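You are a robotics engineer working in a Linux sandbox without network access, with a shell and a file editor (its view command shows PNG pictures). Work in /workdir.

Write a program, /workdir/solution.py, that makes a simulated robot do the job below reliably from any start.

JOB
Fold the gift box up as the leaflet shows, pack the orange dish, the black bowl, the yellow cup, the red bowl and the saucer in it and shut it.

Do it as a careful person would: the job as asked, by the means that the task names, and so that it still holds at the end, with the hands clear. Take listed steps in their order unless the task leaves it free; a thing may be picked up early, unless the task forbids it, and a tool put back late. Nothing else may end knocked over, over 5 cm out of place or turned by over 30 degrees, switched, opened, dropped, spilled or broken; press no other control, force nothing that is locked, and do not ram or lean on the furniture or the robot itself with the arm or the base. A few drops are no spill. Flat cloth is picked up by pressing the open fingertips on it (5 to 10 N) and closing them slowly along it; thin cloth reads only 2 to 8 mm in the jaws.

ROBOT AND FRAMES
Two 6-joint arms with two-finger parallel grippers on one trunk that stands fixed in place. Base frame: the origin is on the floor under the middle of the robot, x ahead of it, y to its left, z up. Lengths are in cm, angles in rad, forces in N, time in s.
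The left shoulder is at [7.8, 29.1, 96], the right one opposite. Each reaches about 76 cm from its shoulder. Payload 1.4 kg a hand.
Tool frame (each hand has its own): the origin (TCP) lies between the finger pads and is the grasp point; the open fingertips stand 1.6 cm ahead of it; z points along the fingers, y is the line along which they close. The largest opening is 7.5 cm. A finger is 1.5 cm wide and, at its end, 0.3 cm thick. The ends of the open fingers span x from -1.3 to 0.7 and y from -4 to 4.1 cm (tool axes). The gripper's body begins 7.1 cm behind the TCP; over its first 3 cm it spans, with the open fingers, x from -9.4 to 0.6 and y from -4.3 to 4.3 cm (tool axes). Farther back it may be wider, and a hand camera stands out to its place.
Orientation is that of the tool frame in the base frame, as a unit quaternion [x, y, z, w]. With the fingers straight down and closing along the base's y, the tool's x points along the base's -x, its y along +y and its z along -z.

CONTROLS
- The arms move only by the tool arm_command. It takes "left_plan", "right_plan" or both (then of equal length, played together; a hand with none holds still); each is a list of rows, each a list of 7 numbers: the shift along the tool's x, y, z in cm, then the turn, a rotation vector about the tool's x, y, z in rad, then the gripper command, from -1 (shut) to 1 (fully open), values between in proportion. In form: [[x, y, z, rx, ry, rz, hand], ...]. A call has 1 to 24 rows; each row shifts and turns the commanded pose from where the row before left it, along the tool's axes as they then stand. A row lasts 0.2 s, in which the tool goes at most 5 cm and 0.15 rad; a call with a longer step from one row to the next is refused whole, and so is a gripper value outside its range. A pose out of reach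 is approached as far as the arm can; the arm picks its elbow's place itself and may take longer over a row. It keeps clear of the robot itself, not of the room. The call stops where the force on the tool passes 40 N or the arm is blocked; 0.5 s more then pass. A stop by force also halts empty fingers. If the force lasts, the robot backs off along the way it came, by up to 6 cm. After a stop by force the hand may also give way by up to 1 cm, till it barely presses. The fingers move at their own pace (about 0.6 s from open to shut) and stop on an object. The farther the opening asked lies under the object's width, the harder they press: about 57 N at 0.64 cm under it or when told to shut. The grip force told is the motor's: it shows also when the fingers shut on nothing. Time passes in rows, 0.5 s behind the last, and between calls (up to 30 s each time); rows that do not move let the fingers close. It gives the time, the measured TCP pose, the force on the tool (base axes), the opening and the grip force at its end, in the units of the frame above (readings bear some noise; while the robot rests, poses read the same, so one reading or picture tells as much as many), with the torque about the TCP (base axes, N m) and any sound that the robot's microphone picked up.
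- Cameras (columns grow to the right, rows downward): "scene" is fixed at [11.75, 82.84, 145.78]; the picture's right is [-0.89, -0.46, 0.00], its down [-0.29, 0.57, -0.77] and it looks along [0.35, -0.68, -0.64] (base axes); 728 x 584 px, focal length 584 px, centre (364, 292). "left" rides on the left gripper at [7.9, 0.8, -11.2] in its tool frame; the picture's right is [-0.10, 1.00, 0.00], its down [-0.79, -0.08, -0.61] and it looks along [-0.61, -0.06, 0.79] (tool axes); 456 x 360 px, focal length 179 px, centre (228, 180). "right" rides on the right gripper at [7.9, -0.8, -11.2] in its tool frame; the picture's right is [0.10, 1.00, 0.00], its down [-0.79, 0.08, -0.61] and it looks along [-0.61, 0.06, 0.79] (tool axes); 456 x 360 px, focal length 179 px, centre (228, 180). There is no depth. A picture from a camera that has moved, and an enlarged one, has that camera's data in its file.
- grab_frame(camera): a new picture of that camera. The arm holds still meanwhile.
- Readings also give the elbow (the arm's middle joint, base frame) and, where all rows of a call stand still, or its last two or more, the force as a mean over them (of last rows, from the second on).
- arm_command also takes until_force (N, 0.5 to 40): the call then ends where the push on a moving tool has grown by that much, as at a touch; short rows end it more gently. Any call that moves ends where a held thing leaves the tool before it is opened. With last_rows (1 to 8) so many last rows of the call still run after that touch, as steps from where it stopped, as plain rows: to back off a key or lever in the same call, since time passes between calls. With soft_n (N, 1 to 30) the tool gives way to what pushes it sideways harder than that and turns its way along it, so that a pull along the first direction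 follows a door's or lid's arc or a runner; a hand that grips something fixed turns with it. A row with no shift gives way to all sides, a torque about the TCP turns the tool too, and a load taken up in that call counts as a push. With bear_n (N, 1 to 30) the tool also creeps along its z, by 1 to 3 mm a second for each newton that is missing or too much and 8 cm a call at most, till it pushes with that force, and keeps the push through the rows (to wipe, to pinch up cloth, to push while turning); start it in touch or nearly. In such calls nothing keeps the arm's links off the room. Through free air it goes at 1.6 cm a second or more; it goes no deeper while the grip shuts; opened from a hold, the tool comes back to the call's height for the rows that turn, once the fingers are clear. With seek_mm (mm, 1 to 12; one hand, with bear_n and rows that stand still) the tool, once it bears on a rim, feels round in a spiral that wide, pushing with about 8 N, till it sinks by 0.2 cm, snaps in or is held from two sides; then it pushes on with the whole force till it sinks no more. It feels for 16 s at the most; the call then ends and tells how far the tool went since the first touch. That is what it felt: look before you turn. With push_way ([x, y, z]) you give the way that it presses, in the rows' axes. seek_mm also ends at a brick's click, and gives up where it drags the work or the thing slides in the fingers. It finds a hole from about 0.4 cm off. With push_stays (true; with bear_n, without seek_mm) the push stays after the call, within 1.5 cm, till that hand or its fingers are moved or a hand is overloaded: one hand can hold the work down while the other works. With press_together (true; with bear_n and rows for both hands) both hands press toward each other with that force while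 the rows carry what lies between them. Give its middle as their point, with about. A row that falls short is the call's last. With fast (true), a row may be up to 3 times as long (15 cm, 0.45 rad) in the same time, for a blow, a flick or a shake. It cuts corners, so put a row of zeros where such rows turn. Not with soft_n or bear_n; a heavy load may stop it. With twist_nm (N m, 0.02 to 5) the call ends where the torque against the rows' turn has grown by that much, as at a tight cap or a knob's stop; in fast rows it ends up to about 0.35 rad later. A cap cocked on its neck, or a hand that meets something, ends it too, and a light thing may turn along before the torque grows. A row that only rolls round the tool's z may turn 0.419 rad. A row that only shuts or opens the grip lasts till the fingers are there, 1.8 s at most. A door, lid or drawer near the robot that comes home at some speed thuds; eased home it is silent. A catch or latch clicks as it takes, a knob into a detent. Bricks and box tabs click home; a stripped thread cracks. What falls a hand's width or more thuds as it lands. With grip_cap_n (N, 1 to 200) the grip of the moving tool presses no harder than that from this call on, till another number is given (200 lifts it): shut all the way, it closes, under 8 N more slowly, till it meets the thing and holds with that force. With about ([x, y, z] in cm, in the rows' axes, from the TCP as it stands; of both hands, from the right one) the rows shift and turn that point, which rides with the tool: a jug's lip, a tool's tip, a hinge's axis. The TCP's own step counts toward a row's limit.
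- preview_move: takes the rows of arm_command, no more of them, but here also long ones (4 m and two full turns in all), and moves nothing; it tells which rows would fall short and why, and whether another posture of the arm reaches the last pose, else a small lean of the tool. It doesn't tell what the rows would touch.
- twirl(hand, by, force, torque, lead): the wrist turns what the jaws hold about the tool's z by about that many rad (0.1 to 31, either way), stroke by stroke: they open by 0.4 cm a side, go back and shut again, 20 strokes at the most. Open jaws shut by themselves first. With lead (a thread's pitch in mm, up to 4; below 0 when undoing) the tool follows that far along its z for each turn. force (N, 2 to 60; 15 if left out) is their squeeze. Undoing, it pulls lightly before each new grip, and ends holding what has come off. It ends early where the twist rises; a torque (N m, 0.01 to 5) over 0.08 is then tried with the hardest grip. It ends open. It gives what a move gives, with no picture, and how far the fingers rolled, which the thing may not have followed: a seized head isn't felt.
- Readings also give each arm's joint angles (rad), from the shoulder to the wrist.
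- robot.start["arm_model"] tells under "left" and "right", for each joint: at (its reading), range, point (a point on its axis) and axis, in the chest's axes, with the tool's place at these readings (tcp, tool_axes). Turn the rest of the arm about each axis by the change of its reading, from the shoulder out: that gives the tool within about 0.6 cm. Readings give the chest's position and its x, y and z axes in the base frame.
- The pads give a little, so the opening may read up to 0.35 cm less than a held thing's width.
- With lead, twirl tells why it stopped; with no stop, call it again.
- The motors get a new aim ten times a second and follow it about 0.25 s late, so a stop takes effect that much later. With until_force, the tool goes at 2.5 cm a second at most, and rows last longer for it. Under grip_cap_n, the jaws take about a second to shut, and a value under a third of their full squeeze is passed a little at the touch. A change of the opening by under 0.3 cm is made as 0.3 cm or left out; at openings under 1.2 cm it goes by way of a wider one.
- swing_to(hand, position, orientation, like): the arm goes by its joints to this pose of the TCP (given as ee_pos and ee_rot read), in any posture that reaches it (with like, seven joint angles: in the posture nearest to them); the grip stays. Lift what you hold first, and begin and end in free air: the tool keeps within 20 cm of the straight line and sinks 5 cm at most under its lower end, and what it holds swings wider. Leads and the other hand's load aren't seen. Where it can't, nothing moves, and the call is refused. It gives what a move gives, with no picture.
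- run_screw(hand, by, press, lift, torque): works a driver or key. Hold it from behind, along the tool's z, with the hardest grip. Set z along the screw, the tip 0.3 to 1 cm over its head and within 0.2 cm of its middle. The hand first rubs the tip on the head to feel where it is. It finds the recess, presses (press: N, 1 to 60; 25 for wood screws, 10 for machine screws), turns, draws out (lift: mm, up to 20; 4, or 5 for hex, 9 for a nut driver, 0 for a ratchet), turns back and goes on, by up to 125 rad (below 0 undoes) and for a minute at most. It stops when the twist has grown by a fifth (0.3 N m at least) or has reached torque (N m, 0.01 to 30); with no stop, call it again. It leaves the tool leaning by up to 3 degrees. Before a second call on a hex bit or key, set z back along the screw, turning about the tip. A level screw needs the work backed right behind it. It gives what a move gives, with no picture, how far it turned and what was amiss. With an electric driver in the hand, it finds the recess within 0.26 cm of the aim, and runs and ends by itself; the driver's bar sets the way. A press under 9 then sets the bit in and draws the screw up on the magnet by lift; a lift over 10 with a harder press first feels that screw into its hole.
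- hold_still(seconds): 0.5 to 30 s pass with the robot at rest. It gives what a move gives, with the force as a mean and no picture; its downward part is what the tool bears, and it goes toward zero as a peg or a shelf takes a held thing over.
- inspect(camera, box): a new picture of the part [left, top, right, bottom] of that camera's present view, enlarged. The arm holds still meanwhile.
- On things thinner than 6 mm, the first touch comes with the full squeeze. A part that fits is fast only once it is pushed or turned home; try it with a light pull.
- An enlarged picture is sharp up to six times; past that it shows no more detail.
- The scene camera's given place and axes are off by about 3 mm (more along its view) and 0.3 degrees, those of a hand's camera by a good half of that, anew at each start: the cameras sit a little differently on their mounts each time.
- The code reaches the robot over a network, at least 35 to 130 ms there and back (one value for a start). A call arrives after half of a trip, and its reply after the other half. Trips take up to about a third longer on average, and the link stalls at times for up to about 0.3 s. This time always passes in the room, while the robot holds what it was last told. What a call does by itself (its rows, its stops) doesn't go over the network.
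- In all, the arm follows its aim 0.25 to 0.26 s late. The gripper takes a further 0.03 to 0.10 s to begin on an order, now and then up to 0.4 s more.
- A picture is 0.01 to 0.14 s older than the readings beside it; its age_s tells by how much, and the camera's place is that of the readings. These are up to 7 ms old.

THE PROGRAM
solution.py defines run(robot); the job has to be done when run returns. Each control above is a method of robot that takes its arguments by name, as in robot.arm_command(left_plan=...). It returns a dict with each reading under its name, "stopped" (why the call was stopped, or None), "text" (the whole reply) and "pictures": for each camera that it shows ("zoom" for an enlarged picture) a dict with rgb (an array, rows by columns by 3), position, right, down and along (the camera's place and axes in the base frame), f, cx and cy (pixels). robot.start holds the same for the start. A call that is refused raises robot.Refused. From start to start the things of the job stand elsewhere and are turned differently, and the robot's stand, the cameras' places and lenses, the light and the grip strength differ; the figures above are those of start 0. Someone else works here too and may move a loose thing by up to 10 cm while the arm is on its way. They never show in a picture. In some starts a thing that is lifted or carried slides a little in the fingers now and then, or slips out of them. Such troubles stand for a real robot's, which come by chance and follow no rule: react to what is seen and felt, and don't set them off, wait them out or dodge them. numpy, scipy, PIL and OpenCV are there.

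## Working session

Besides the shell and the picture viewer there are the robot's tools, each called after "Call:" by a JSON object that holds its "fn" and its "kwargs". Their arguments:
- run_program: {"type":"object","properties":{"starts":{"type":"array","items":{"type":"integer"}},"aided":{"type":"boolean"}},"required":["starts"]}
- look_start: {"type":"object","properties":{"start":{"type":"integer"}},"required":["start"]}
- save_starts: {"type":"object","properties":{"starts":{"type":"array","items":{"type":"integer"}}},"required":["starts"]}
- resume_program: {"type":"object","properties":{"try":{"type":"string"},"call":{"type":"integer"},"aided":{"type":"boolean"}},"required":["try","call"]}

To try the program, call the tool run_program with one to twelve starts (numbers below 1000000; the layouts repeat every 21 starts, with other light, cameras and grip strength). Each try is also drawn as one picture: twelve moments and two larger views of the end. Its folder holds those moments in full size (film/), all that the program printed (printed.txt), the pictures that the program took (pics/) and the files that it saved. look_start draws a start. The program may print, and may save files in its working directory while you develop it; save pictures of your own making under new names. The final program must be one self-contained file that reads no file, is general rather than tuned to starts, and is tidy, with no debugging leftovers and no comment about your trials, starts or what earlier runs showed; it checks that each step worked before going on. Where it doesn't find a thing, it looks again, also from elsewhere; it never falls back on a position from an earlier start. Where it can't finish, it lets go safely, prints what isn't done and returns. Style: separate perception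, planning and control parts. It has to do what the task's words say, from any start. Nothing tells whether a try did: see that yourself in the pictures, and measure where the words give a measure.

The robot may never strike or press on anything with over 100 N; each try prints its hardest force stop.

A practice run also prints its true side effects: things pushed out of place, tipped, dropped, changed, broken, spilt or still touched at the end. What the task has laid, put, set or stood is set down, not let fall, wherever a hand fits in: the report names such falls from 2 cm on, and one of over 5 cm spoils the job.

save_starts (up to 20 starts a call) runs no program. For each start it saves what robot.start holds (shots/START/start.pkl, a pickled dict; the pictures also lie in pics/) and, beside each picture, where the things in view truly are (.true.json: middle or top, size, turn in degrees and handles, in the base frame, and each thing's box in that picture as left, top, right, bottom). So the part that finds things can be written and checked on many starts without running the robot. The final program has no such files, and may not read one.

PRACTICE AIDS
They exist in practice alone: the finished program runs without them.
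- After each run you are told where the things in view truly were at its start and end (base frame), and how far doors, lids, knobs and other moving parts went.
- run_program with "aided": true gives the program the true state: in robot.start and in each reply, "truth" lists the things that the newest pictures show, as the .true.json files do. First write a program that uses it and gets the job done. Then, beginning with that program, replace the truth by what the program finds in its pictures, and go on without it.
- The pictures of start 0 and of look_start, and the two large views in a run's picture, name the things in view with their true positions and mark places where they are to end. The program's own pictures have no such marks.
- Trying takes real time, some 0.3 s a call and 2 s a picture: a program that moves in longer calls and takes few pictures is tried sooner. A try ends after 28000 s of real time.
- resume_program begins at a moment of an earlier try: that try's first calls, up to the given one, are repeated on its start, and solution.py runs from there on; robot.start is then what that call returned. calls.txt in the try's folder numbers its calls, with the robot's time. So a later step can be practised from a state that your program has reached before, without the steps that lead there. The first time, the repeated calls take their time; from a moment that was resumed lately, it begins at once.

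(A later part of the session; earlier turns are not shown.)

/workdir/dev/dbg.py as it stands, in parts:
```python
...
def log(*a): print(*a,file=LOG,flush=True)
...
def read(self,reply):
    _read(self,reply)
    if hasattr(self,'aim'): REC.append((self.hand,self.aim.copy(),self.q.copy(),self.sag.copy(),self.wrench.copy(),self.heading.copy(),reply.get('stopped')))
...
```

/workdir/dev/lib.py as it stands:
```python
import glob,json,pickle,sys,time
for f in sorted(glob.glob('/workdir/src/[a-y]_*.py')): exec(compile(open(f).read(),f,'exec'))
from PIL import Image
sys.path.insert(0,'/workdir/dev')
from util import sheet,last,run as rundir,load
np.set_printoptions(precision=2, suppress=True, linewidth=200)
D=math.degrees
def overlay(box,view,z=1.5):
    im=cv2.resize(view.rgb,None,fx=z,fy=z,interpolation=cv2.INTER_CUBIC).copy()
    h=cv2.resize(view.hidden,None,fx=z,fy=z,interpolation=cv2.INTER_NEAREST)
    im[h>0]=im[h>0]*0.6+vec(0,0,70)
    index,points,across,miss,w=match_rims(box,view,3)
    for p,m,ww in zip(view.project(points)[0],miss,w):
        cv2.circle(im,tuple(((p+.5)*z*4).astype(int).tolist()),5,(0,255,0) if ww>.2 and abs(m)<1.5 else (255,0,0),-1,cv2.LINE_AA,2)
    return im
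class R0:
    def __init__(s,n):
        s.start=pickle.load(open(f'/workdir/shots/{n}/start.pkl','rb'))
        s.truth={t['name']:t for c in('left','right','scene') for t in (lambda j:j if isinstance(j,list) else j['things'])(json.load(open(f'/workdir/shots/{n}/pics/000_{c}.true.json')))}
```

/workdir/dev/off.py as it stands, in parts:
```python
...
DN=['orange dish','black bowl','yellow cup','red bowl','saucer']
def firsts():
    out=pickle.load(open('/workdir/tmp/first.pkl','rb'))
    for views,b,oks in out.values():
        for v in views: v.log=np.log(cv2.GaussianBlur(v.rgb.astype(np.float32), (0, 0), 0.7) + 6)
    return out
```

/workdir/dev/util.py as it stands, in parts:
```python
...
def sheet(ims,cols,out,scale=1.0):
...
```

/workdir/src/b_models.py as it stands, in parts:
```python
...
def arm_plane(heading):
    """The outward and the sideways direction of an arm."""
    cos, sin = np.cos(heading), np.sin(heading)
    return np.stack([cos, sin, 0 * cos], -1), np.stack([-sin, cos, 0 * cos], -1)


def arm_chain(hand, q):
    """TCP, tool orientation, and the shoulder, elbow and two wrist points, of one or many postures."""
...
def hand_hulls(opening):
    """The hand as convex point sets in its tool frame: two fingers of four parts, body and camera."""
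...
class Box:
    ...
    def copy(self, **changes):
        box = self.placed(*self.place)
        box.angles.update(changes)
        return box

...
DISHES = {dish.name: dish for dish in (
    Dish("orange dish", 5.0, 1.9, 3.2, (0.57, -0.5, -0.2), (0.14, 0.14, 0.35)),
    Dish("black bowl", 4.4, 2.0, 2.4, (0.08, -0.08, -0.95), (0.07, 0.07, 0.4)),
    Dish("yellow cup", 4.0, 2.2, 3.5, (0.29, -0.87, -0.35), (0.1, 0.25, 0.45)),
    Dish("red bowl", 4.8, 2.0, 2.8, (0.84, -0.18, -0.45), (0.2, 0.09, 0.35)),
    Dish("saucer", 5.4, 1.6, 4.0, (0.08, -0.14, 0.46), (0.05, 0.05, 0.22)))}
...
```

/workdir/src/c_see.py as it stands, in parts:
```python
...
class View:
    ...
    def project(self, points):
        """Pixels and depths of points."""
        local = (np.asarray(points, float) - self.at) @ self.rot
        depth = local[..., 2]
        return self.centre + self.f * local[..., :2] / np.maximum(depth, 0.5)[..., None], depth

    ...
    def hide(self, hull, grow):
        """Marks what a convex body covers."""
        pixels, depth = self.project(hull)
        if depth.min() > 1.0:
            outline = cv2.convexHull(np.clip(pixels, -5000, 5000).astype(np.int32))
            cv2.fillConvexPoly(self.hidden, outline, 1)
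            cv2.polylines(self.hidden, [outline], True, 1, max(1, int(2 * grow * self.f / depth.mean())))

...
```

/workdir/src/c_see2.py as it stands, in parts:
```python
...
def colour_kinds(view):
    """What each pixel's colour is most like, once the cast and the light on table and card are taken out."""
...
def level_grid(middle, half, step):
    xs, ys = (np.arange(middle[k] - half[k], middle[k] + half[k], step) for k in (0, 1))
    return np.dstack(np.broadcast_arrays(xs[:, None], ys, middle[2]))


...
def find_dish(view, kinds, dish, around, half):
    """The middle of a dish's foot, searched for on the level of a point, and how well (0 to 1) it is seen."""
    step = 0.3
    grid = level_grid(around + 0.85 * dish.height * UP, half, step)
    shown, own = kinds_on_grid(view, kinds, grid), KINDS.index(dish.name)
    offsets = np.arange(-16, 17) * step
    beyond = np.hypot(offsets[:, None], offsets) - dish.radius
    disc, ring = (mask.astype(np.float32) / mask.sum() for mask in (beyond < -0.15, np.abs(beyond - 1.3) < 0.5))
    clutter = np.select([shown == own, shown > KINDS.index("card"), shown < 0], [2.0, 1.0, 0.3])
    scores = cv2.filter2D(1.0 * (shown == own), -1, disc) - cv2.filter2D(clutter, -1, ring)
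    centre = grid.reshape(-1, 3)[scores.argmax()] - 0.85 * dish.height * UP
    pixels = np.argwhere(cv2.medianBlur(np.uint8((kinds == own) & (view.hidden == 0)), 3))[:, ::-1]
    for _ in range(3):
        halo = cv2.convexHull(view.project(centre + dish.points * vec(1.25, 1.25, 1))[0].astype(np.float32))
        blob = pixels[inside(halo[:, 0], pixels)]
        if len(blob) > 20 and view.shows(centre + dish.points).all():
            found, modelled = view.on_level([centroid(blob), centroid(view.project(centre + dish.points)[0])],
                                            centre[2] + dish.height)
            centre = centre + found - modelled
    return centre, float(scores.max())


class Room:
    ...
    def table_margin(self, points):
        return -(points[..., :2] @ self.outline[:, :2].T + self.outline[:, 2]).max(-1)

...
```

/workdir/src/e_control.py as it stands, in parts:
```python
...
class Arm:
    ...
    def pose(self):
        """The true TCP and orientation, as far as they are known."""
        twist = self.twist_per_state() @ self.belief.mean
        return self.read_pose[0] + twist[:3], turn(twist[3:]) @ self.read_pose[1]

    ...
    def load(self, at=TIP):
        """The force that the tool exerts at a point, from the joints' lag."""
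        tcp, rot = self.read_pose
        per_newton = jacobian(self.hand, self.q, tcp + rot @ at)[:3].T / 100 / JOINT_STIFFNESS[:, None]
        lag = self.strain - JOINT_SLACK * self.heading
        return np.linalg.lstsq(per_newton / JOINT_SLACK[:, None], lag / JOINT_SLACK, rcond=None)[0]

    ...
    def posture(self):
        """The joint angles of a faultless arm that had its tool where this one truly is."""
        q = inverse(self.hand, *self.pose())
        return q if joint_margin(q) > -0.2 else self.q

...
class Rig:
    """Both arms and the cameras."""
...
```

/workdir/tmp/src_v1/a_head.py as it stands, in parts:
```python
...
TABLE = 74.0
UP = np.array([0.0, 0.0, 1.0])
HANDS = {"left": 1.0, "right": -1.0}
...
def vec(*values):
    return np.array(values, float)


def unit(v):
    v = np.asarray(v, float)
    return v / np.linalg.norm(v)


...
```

```bash
cd /workdir && python3 - <<'E'
p='src/c_see2.py'; s=open(p).read()
s=s.replace('''    step = 0.3
    grid = level_grid(around + 0.85 * dish.height * UP, half, step)
''','''    step, rim = 0.3, 16
    grid = level_grid(around + 0.85 * dish.height * UP, np.add(half, rim * step), step)
''')
s=s.replace('np.arange(-16, 17) * step','np.arange(-rim, rim + 1) * step')
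s=s.replace('''    centre = grid.reshape(-1, 3)[scores.argmax()] - 0.85 * dish.height * UP
''','''    scores = scores[rim:-rim, rim:-rim]
    centre = grid[rim:-rim, rim:-rim].reshape(-1, 3)[scores.argmax()] - 0.85 * dish.height * UP
''')
open(p,'w').write(s)
E
cat > tmp/c6.py <<'E'
exec(open('dev/off.py').read())
F=firsts(); rooms=pickle.load(open('tmp/rooms.pkl','rb')); ims=[]
for n in range(40):
    room=rooms[n][0]; r=R0(n)
    for i,v in enumerate(F[n][0]):
        v.hide(room.leaflet,.3); k=colour_kinds(v)
        for name in DN:
            c,sc=find_dish(v,k,DISHES[name],vec(48,0,TABLE),(38,70)); t=r.truth.get(name)
            if sc>.4 and t and np.linalg.norm(c[:2]-t['centre'][:2])>2.5 and room.table_margin(c)>0:
                print(n,i,name,round(sc,2),c); p,d=v.project(c); w=10*v.f/d
                im=v.rgb.copy(); im[v.hidden>0]=im[v.hidden>0]*.6+vec(0,0,100)
                ims.append(cv2.warpAffine(im,np.float32([[75/w,0,75-p[0]*75/w],[0,75/w,75-p[1]*75/w]]),(150,150),flags=cv2.INTER_CUBIC))
sheet(ims,8,'tmp/a.png')
E
python3 tmp/c6.py
```

```text
3 0 black bowl 0.44 [ 85.76 -47.29  74.  ]
3 1 black bowl 0.47 [ 85.81 -48.12  74.  ]
4 2 black bowl 0.49 [ 73.9 -54.1  74. ]
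5 2 saucer 0.45 [ 64.  -12.7  74. ]
8 1 black bowl 0.47 [73.9 52.7 74. ]
8 2 black bowl 0.51 [ 71.8 -44.2  74. ]
9 0 black bowl 0.41 [ 84.4 -45.7  74. ]
9 1 black bowl 0.48 [ 84.1 -45.7  74. ]
10 1 black bowl 0.41 [62.8 38.9 74. ]
11 2 black bowl 0.51 [ 69.1 -54.7  74. ]
12 0 black bowl 0.5 [ 71.01 -46.71  74.  ]
14 0 saucer 0.43 [ 78.4  -39.48  74.  ]
17 1 black bowl 0.4 [77.2 47.6 74. ]
18 1 black bowl 0.47 [85.9 32.  74. ]
19 1 black bowl 0.47 [ 86.24 -47.41  74.  ]
21 0 black bowl 0.44 [ 39.05 -33.22  74.  ]
21 1 black bowl 0.47 [66.1 58.7 74. ]
26 2 saucer 0.51 [ 64.6 -10.9  74. ]
27 2 black bowl 0.51 [ 66.4 -58.6  74. ]
29 0 black bowl 0.55 [61.6 13.7 74. ]
33 2 black bowl 0.58 [ 70.3 -48.4  74. ]
34 0 black bowl 0.43 [55.9  0.8 74. ]
34 1 black bowl 0.55 [ 81.04 -47.75  74.  ]
35 0 black bowl 0.49 [ 62.5 -47.5  74. ]
36 1 black bowl 0.46 [75.4 50.  74. ]
37 0 black bowl 0.46 [48.3   0.57 74.  ]
37 1 black bowl 0.6 [69.4 13.4 74. ]
```

View /workdir/tmp/a.png

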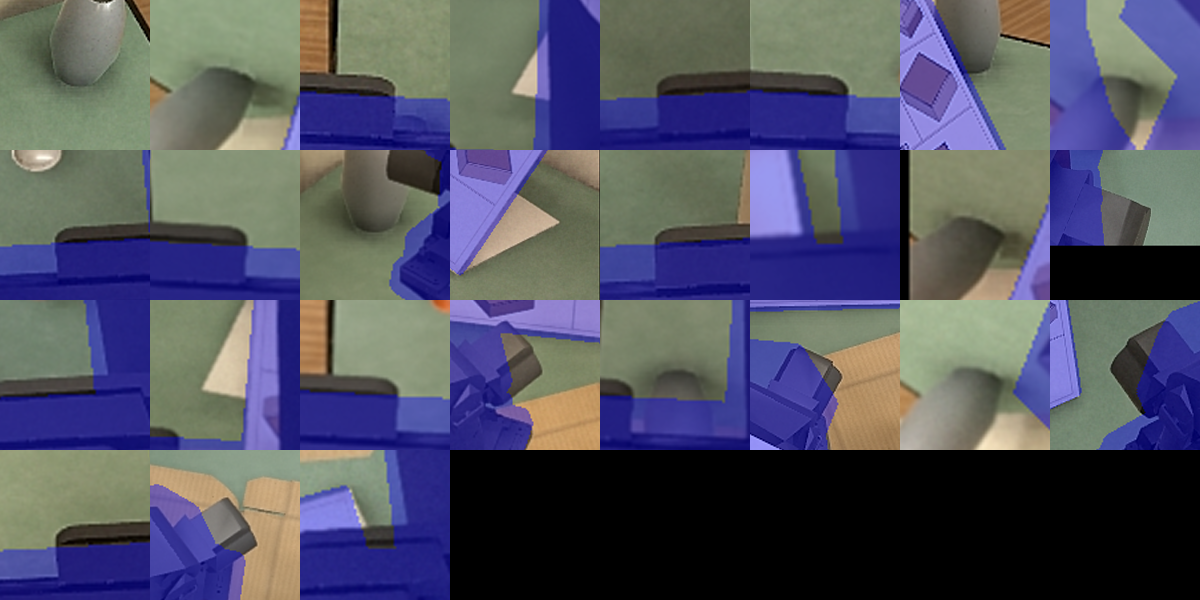

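```bash
cd /workdir && cat > tmp/c7.py <<'E'
exec(open('dev/off.py').read())
F=firsts(); ims=[]
g=np.array(list(itertools.product(np.arange(3,15,.25),np.arange(-5,5,.25),np.arange(-18,-7,.25))))
cnt={h:np.zeros(len(g)) for h in HANDS}; tot={h:np.zeros(len(g)) for h in HANDS}
for n in range(40):
    r=R0(n); rig=Rig(r); rig.belief.mean[:]=F[n][1].mean; v=F[n][0][0]; k=colour_kinds(v)
    dark=(v.log.mean(2)<math.log(75))
    for h in HANDS:
        tcp,rot=rig.arms[h].pose(); P=g@rot.T+tcp; px=v.project(P)[0]
        ok=(px>0).all(1)&(px[:,0]<727)&(px[:,1]<583); i=px[ok].round().astype(int)
        bg=((k==0)|(k==1))&(v.log.mean(2)>math.log(70))
        cnt[h][ok]+=bg[i[:,1],i[:,0]]; tot[h][ok]+=1
        p,d=v.project(tcp+rot@vec(7,0,-12)); w=9*v.f/d
        if len(ims)<16 and 0<p[0]<728 and 0<p[1]<584 and bg[max(0,int(p[1]-w)):int(p[1]+w),max(0,int(p[0]-w)):int(p[0]+w)].mean()>.45:
            M=np.float32([[100/w,0,100-p[0]*100/w],[0,100/w,100-p[1]*100/w]]); im=cv2.warpAffine(v.rgb,M,(200,200),flags=cv2.INTER_CUBIC)
            for hull in hand_hulls(7.5)[-2:]:
                q=v.project(hull@rot.T+tcp)[0]@M[:,:2].T+M[:,2]; cv2.polylines(im,[cv2.convexHull(q.astype(np.int32))],True,(255,255,0),1)
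            ims.append(im)
sheet(ims,8,'tmp/a.png')
for h in HANDS:
    keep=(cnt[h]<=1)&(tot[h]>10)
    for x in np.arange(4,14,1.):
        s=keep&(abs(g[:,0]-x)<.1)
        if s.any(): print(h,x,g[s,1].min(),g[s,1].max(),g[s,2].min(),g[s,2].max(),s.sum())
E
python3 tmp/c7.py
```

```text
left 4.0 0.5 0.75 -12.75 -11.75 9
left 5.0 0.5 0.75 -12.75 -11.75 8
left 6.0 0.5 1.0 -12.75 -11.75 9
left 7.0 0.5 1.25 -12.75 -11.25 22
left 8.0 -0.25 1.75 -13.25 -10.25 83
left 9.0 0.0 1.75 -13.75 -11.0 78
left 10.0 0.5 1.25 -16.25 -13.0 36
right 4.0 -0.75 -0.5 -12.75 -12.0 7
right 5.0 -0.75 -0.5 -12.75 -12.0 6
right 6.0 -1.0 -0.5 -12.75 -12.0 9
right 7.0 -1.0 -0.5 -12.75 -12.0 8
right 8.0 -1.75 0.25 -13.25 -10.5 71
right 9.0 -2.0 0.0 -14.0 -10.75 84
right 10.0 -1.0 0.0 -15.5 -12.25 6
```

View /workdir/tmp/a.png

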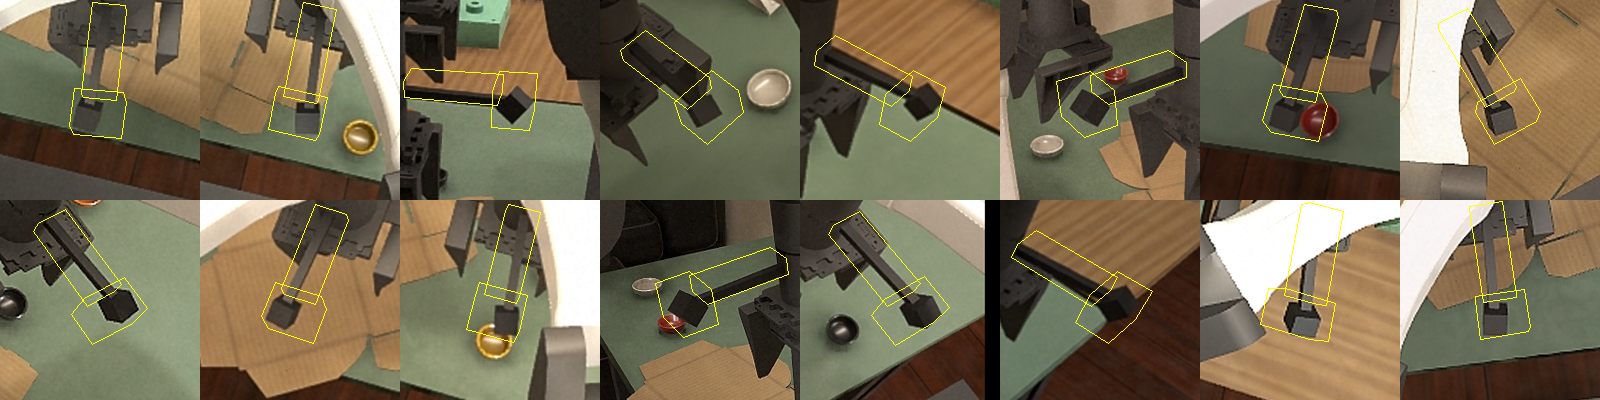

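```bash
cd /workdir && sed -i 's/np.arange(3,15,.25),np.arange(-5,5,.25),np.arange(-18,-7,.25)/np.arange(-14,3,.5),np.arange(-9,9,.25),np.arange(-14,3,.25)/; s/rot@vec(7,0,-12)); w=9/rot@vec(-4,0,-5)); w=11/; s/hand_hulls(7.5)\[-2:\]/hand_hulls(7.5)[:9]/; s/mean()>.45/mean()>.4/' tmp/c7.py && python3 - <<'E'
s=open('/workdir/tmp/c7.py').read()
s=s[:s.index('for h in HANDS:\n    keep')]+'''
keep=(sum(cnt.values())<=3)&(sum(tot.values())>10)
for z in np.arange(1.5,-13,-1.):
    s=keep&(abs(g[:,2]-z)<.1)
    if s.any(): print(z,g[s,0].min(),g[s,0].max(),[ (lambda t:abs(g[t,1]).max() if t.any() else 0)(s&(abs(g[:,0]-x)<.1)) for x in np.arange(-11,2,1.)])
'''
s=s.replace('[ (lambda','np.array([ (lambda').replace('np.arange(-11,2,1.)])','np.arange(-11,2,1.)]))')
open('/workdir/tmp/c7.py','w').write(s)
E
python3 tmp/c7.py
```

```text
0.5 -1.0 0.0 [0. 0. 0. 0. 0. 0. 0. 0. 0. 0. 4. 4. 0.]
-0.5 -9.0 0.0 [0.   0.   1.5  1.25 0.5  0.   0.   0.   0.   4.25 4.5  4.25 0.  ]
-1.5 -9.5 0.5 [0.   0.   1.   1.75 2.   2.25 0.75 0.75 4.25 4.5  4.75 4.75 0.  ]
-2.5 -9.0 0.5 [0.   0.   2.   2.75 3.25 4.25 4.5  4.75 4.75 5.   5.   5.   0.  ]
-3.5 -9.0 0.5 [0.   0.   3.75 4.25 4.75 5.   5.25 5.25 5.25 5.25 5.5  5.5  0.  ]
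-4.5 -9.5 0.5 [0.   0.   5.25 5.5  5.5  5.5  5.5  5.5  5.5  5.5  5.75 5.75 0.  ]
-5.5 -9.5 0.5 [0.   0.   5.75 6.   5.75 5.75 5.75 5.75 5.75 5.75 5.75 5.75 0.  ]
-6.5 -9.5 0.5 [0.   0.   5.75 6.   6.   6.   6.   6.   6.   6.   6.   6.   0.  ]
-7.5 -9.5 0.5 [0.   0.   3.   6.   6.   6.   6.   5.5  5.5  5.75 5.75 6.   0.  ]
-8.5 -9.0 0.5 [0.   0.   2.25 5.   6.   5.75 5.5  5.25 3.5  3.5  3.5  3.5  0.  ]
-9.5 -9.0 0.5 [0.   0.   1.5  4.   6.   6.   5.75 5.5  4.   3.75 3.75 4.   0.  ]
-10.5 -9.0 0.5 [0.   0.   1.25 3.   5.75 6.   6.   5.25 4.   3.5  3.75 3.5  0.  ]
-11.5 -8.5 1.0 [0.   0.   0.   2.5  5.5  5.75 6.   5.25 3.5  3.5  3.5  2.5  1.25]
-12.5 -7.5 2.0 [0.   0.   0.   0.   4.25 6.   6.   5.5  4.   3.   0.5  0.5  0.5 ]
```

View /workdir/tmp/a.png

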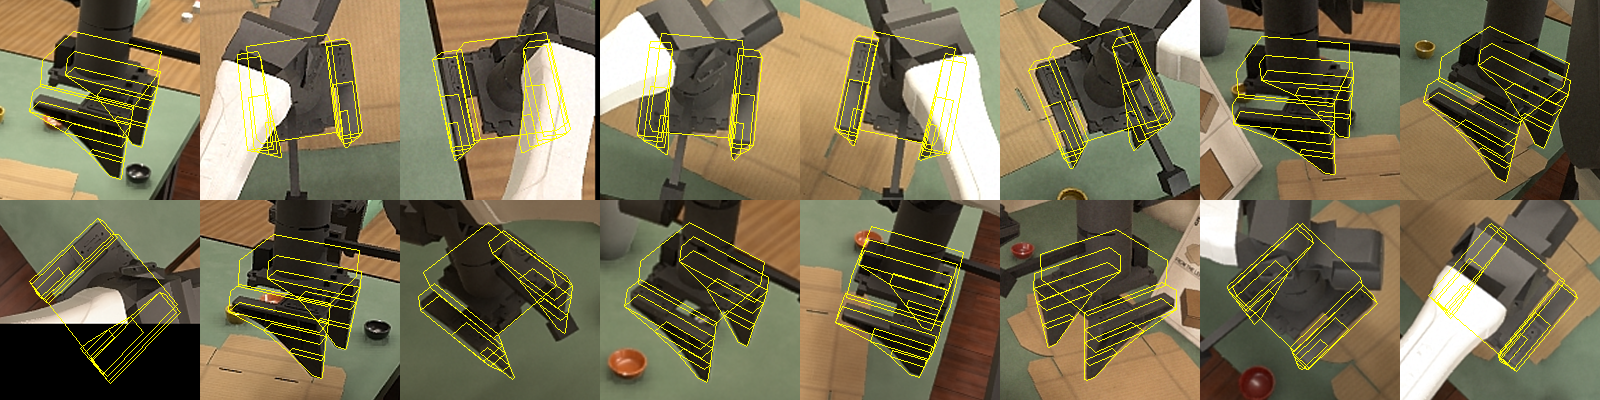

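```bash
cd /workdir && cat > tmp/c8.py <<'E'
exec(open('dev/off.py').read())
F=firsts()
g=np.array(list(itertools.product(np.arange(-12,12.1,.5),np.arange(-8,8,.5),np.arange(-14,6,.5))))
cnt=np.zeros(len(g)); tot=np.zeros(len(g))
for n in range(40):
    r=R0(n); rig=Rig(r); rig.belief.mean[:]=F[n][1].mean; v=F[n][0][0]; k=colour_kinds(v)
    bg=((k==0)|(k==1))&(v.log.mean(2)>math.log(70))&(v.log.mean(2)<math.log(170))
    for h in HANDS:
        q=rig.arms[h].posture(); sh,el,pi,wr=arm_chain(h,q)[2]; side=arm_plane(-HANDS[h]*q[0])[1]; z=unit(wr-pi); a=np.cross(z,side)
        P=wr+g@np.array([a,side,z]); px=v.project(P)[0]
        ok=(px>0).all(1)&(px[:,0]<727)&(px[:,1]<583); i=px[ok].round().astype(int)
        cnt[ok]+=bg[i[:,1],i[:,0]]; tot[ok]+=1
print(a)
keep=(cnt<=3)
for z in np.arange(4,-14,-1.):
    s=keep&(abs(g[:,2]-z)<.1)
    if s.any(): print(z,np.array([(lambda t:abs(g[t,1]).max() if t.any() else 0)(s&(abs(g[:,0]-x)<.1)) for x in np.arange(-10,11,1.)]))
E
python3 tmp/c8.py
```

```text
[ 0.85 -0.53  0.02]
4.0 [0.  0.  0.  0.  0.  0.  1.5 3.  5.5 3.5 3.5 4.  3.5 1.  0.  0.  0.  0.  0.  0.  0. ]
3.0 [0.  0.  0.  0.  0.  0.  3.  5.5 4.  5.  3.5 4.  2.5 1.  0.  1.  1.  1.  1.  0.  0. ]
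2.0 [0.  0.  0.  0.  0.  3.  4.5 5.  4.  4.5 3.5 3.  2.5 1.  1.5 1.5 1.5 1.5 1.5 1.5 0. ]
1.0 [0.  0.  0.  0.  0.  0.  4.5 5.  3.5 4.  3.5 3.  3.  2.5 2.5 2.5 2.  2.  2.  2.  0. ]
0.0 [0.  0.  0.  0.  0.  0.  0.  4.5 4.  4.  3.5 3.5 4.  3.  3.  2.5 2.5 2.5 2.5 2.5 0. ]
-1.0 [0.  0.  0.  0.  0.  0.  4.5 4.5 5.  4.  3.5 4.  4.5 3.5 3.  2.5 2.5 2.5 2.5 2.  0. ]
-2.0 [0.  0.  0.  0.  0.  4.5 4.5 5.  4.5 4.  4.  4.  4.  3.5 3.5 2.5 2.5 2.5 2.  1.5 0. ]
-3.0 [0.  0.  0.  0.  0.  4.5 4.5 5.  4.  4.  4.  4.5 4.  3.5 3.  2.5 2.  2.  2.  1.  0. ]
-4.0 [0.  0.  0.  0.  0.  3.5 4.  4.  4.  4.  4.  4.  4.  3.  2.5 1.5 1.5 1.5 1.5 0.  0. ]
-5.0 [0.  0.5 1.  0.  2.5 3.5 4.  4.  4.  4.  4.  4.  4.  2.  1.5 1.5 1.  1.  1.  0.  0. ]
-6.0 [1.  1.  1.5 2.  2.5 2.5 3.5 4.  4.  4.  4.  4.  3.5 1.  1.  0.5 0.  0.  0.  0.  0. ]
-7.0 [1.5 2.  2.  2.5 3.  3.  3.5 4.  4.  4.  4.  4.  3.5 0.5 0.  0.  0.  0.  0.  0.  0. ]
-8.0 [2.  2.  2.5 3.  3.  3.5 3.5 3.5 3.5 3.5 3.5 3.5 3.  0.  0.  0.  0.  0.  0.  0.  0. ]
-9.0 [2.5 2.5 2.5 3.  3.  3.  3.5 3.5 3.5 3.5 3.5 3.  3.  0.  0.  0.  0.  0.  0.  0.  0. ]
-10.0 [2.5 2.5 2.5 2.5 3.  3.  3.  3.  3.  3.  3.  3.  2.  0.  0.  0.  0.  0.  0.  0.  0. ]
-11.0 [2.5 2.5 2.5 2.5 2.5 2.5 3.  3.  3.  2.5 2.  2.  0.  0.  0.  0.  0.  0.  0.  0.  0. ]
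-12.0 [2.  2.  2.  2.  2.  2.5 2.5 2.5 2.5 2.  1.5 1.  0.  0.  0.  0.  0.  0.  0.  0.  0. ]
-13.0 [2.  2.  2.  1.5 1.5 1.5 1.5 2.  0.5 0.  0.  0.  0.  0.  0.  0.  0.  0.  0.  0.  0. ]
```

```bash
cd /workdir && for r in 045 046 047; do echo == $r; cut -c1-200 runs/${r}_*/log.txt | tail -22; done; grep -rn "heard" runs/047*/calls.txt runs/047*/log.txt | head -3; python3 --version
```

```text
== 045
  154 t337 rolled fw 45 wt 34 iw 21 nfe 86 ffe 86 ns 77 fs 85 [40.8, -13.0, 74.2] 19.0 0 S56 o0.24 [ -1.3 -12.    3.9] [ -1.5 -11.8   4. ] [-0. -0. -4.]
  157 t339 rolled fw 40 wt 62 iw 21 nfe 86 ffe 86 ns 77 fs 85 [40.9, -12.8, 74.1] 18.0 0 S56 o0.26 [ -1.4 -11.9   3.5] [ -1.5 -11.9   3.9] [-1. -0. -3.]
  160 t340 rolled fw 30 wt 84 iw 21 nfe 86 ffe 86 ns 77 fs 85 [40.9, -12.8, 74.2] 18.0 0 S56 o0.26 [ -1.4 -12.2   2.8] [ -1.5 -12.4   3.4] [-1. -0. -2.]
  164 t350 free fw 48 wt 48 iw 15 nfe 86 ffe 86 ns 77 fs 85 [40.9, -13.1, 74.1] 19.0 0 S0 o2.36 [-2.8 -9.5 10.3] [-2.7 -9.3 10.4] [0. 0. 0.]
165 t350 look sh0.93/137/1 box 40.7,-13.1,18/40.9,-13.1,19 fw 49±2/48 wt 46±6/48 iw 19±6/15 ns 79/77 nfe 86/86 nbe 87/87 fs 84/85 ffe 87/86 fbe -12
   CHEAT ['inner wall'] True
MARK 165 broken
 choose Tuck inner wall ('right', [0.0, 1.0, 0.0], (array([ 0, 17]), array([0., 0., 0.]), 180)) 1.1s
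168 t360 look sh0.94/171/2 box 40.9,-13.0,19/40.9,-13.1,19 fw 48 wt 48 iw 15 ns 77/77 nfe 86 nbe 87/87 fs 84/85 ffe 86 fbe -12/-12
173 t367 look sh0.97/219/6 box 40.9,-13.0,19/40.9,-13.0,19 fw 48/48 wt 48/48 iw 15/15 ns 77 nfe 86 nbe 87/87 fs 84 ffe 86 fbe -12/-12
  177 t372 150 fw 72 wt 57 iw 21 nfe 86 ffe 87 [40.9, -13.0, 74.2] 19.0 0 S0 o5.58 [-0.2 -7.   7. ] [-0.  -7.8  7.1] [-0.  1. -1.]
  180 t374 180 fw 88 wt 60 iw 25 nfe 110 ffe 92 [40.9, -13.0, 74.1] 19.0 0 S1 o4.73 [-0.2 -5.   5.8] [-0.  -5.8  5.7] [-0.  1. -2.]
  183 t376 205 fw 91 wt 64 iw 29 nfe 115 ffe 100 [40.9, -13.0, 74.1] 19.0 0 S2 o3.67 [-0.2 -5.2  5.2] [ 0.  -5.5  4.3] [ 0.  3. -6.]
  186 t379 235 fw 91 wt 63 iw 50 nfe 109 ffe 95 [40.9, -13.0, 74.1] 19.0 0 S15 o2.91 [-0.2 -5.8  4.4] [-0.  -6.2  2.9] [  1.   3. -13.]
  189 t381 255 fw 89 wt 94 iw 65 nfe 90 ffe 90 [40.9, -13.0, 74.1] 19.0 0 S2 o1.75 [-0.2 -7.   3.1] [ 0.  -7.1  2.5] [ 0.  1. -8.]
  192 t383 270 fw 90 wt 86 iw 78 nfe 90 ffe 90 [40.9, -13.0, 74.1] 19.0 0 S34 o1.48 [-0.2 -7.5  3. ] [-0.  -7.8  2.4] [ 0. -0. -9.]
  195 t385 pinch fw 90 wt 84 iw 80 nfe 90 ffe 90 [40.9, -13.0, 74.1] 19.0 0 S56 o1.45 [-0.2 -7.4  3. ] [-0.  -7.8  2.4] [  0.  -1. -10.]
MARK 195 pinched
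  198 t390 free fw 52 wt 51 iw 43 nfe 86 ffe 86 [40.9, -13.0, 74.2] 19.0 0 S0 o2.65 [ 0.1 -7.8  9.2] [-0.  -7.8  9.4] [-0. -0.  0.]
199 t390 look sh0.95/124/3 box 40.9,-13.1,19/40.9,-13.0,19 fw 94/52 wt 90±3/51 iw 90±3/43 ns 77 nfe 86/86 nbe 87 fs 84 ffe 86/86 fbe -12/-12
   CHEAT ['front wall', 'inner wall'] True
MARK 200 tucked
== 046
  199 t388 deep fw 89 wt 88 iw 75 nfe 90 ffe 90 [40.9, -13.0, 74.1] 19.0 0 S2 o2.41 [-0.2 -6.3  0.4] [ 0.  -6.4  1. ] [-0. -0. -1.]
  202 t389 pinch 2.0 fw 89 wt 79 iw 89 nfe 90 [40.9, -13.0, 74.3] 19.0 1 S6 o1.92 [-0.3 -6.7  0.8] [ 0.  -6.8  1. ] [ 0. -0.  1.]
203 STOP stopped in row 3 (right hand): the held thing left the tool; the commanded 
  206 t393 pinch 1.6 fw 90 wt 70 iw 106 nfe 90 [40.9, -13.0, 74.2] 19.0 0 S0 o1.60 [ 0.1 -7.3  0.9] [ 0.  -7.2  1. ] [-0.  0.  1.]
  209 t394 pinch 1.2 fw 90 wt 70 iw 106 nfe 90 [40.9, -13.0, 74.2] 19.0 0 S3 o1.24 [ 0.1 -7.5  1.1] [-0.  -7.6  1. ] [ 0. -0. -2.]
  212 t396 pinch 0.8 fw 90 wt 72 iw 109 nfe 90 [40.9, -13.0, 74.3] 19.0 0 S12 o0.92 [ 0.1 -7.8  1.1] [ 0.  -7.8  1. ] [-0.  0. -2.]
  215 t397 pinch 0.0 fw 90 wt 71 iw 109 nfe 90 [40.9, -13.0, 74.3] 19.0 0 S56 o0.83 [ 0.1 -7.8  1.1] [ 0.  -7.8  1. ] [-0.  0. -2.]
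MARK 215 deep pinched
  219 t401 free fw 90 wt 73 iw 106 nfe 90 ffe 90 [40.9, -13.0, 74.2] 19.0 0 S0 o2.64 [-0.1 -7.8  9. ] [ 0.  -7.8  9. ] [0. 0. 1.]
MARK 219 free
== 047
 choose Seat inner wall ('right', [0.0, 1.0, 0.0], None) 0.0s
223 t411 look sh0.97/95/1 box 40.8,-13.0,19/40.9,-13.0,19 fw 89/90 wt 73/73 iw 106/106 ns 86/88 nfe 88 nbe 87/86 fs 88/88 ffe 88 fbe -12/-12
  229 t415 press 4 fw 90 wt 79 iw 100 ns 89 fs 89 [40.9, -13.0, 74.2] 19.0 0 S40 o0.00 [-0.2 -8.   5.3] [ 0.  -8.2  5.4] [ 0. -0. -3.]
  232 t416 press 8 fw 90 wt 80 iw 99 ns 89 fs 89 [40.9, -13.0, 74.2] 19.0 0 S39 o0.00 [-0.2 -8.1  5.2] [ 0.  -8.2  5.4] [-0. -0. -7.]
233 TXT heard: click, click
  235 t417 press 12 fw 90 wt 80 iw 99 ns 89 fs 89 [40.9, -13.0, 74.2] 19.0 0 S39 o0.00 [-0.1 -8.1  5.3] [ 0.  -8.2  5.4] [ -0.  -0. -11.]
  238 t418 press 16 fw 90 wt 81 iw 98 ns 89 fs 89 [40.9, -13.0, 74.2] 19.0 0 S40 o0.00 [-0.1 -8.2  5.3] [ 0.  -8.2  5.4] [  0.   0. -17.]
  241 t420 press 20 fw 90 wt 82 iw 97 ns 89 fs 89 [40.9, -13.0, 74.2] 19.0 0 S39 o0.00 [-0.1 -8.2  5.3] [ 0.  -8.2  5.4] [ -0.  -0. -19.]
  244 t421 press 25 fw 90 wt 90 iw 90 ns 89 fs 89 [40.9, -13.0, 74.2] 19.0 0 S40 o0.00 [-0.1 -8.1  5.2] [ 0.  -8.2  5.4] [ -0.  -0. -23.]
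  247 t422 press 30 fw 90 wt 90 iw 89 ns 89 fs 89 [40.9, -13.0, 74.2] 19.0 0 S40 o0.00 [-0.4 -7.9  4.7] [ 0.  -8.2  5.4] [ -1.  -1. -28.]
  251 t424 free fw 89 wt 90 iw 89 ns 89 fs 89 [40.9, -13.0, 74.2] 19.0 0 S39 o0.00 [-0.4 -7.8 10.8] [-0.4 -7.9 10.7] [-0. -0.  0.]
MARK 251 seated
runs/047_start10/log.txt:5:233 TXT heard: click, click
Python 3.13.15
```

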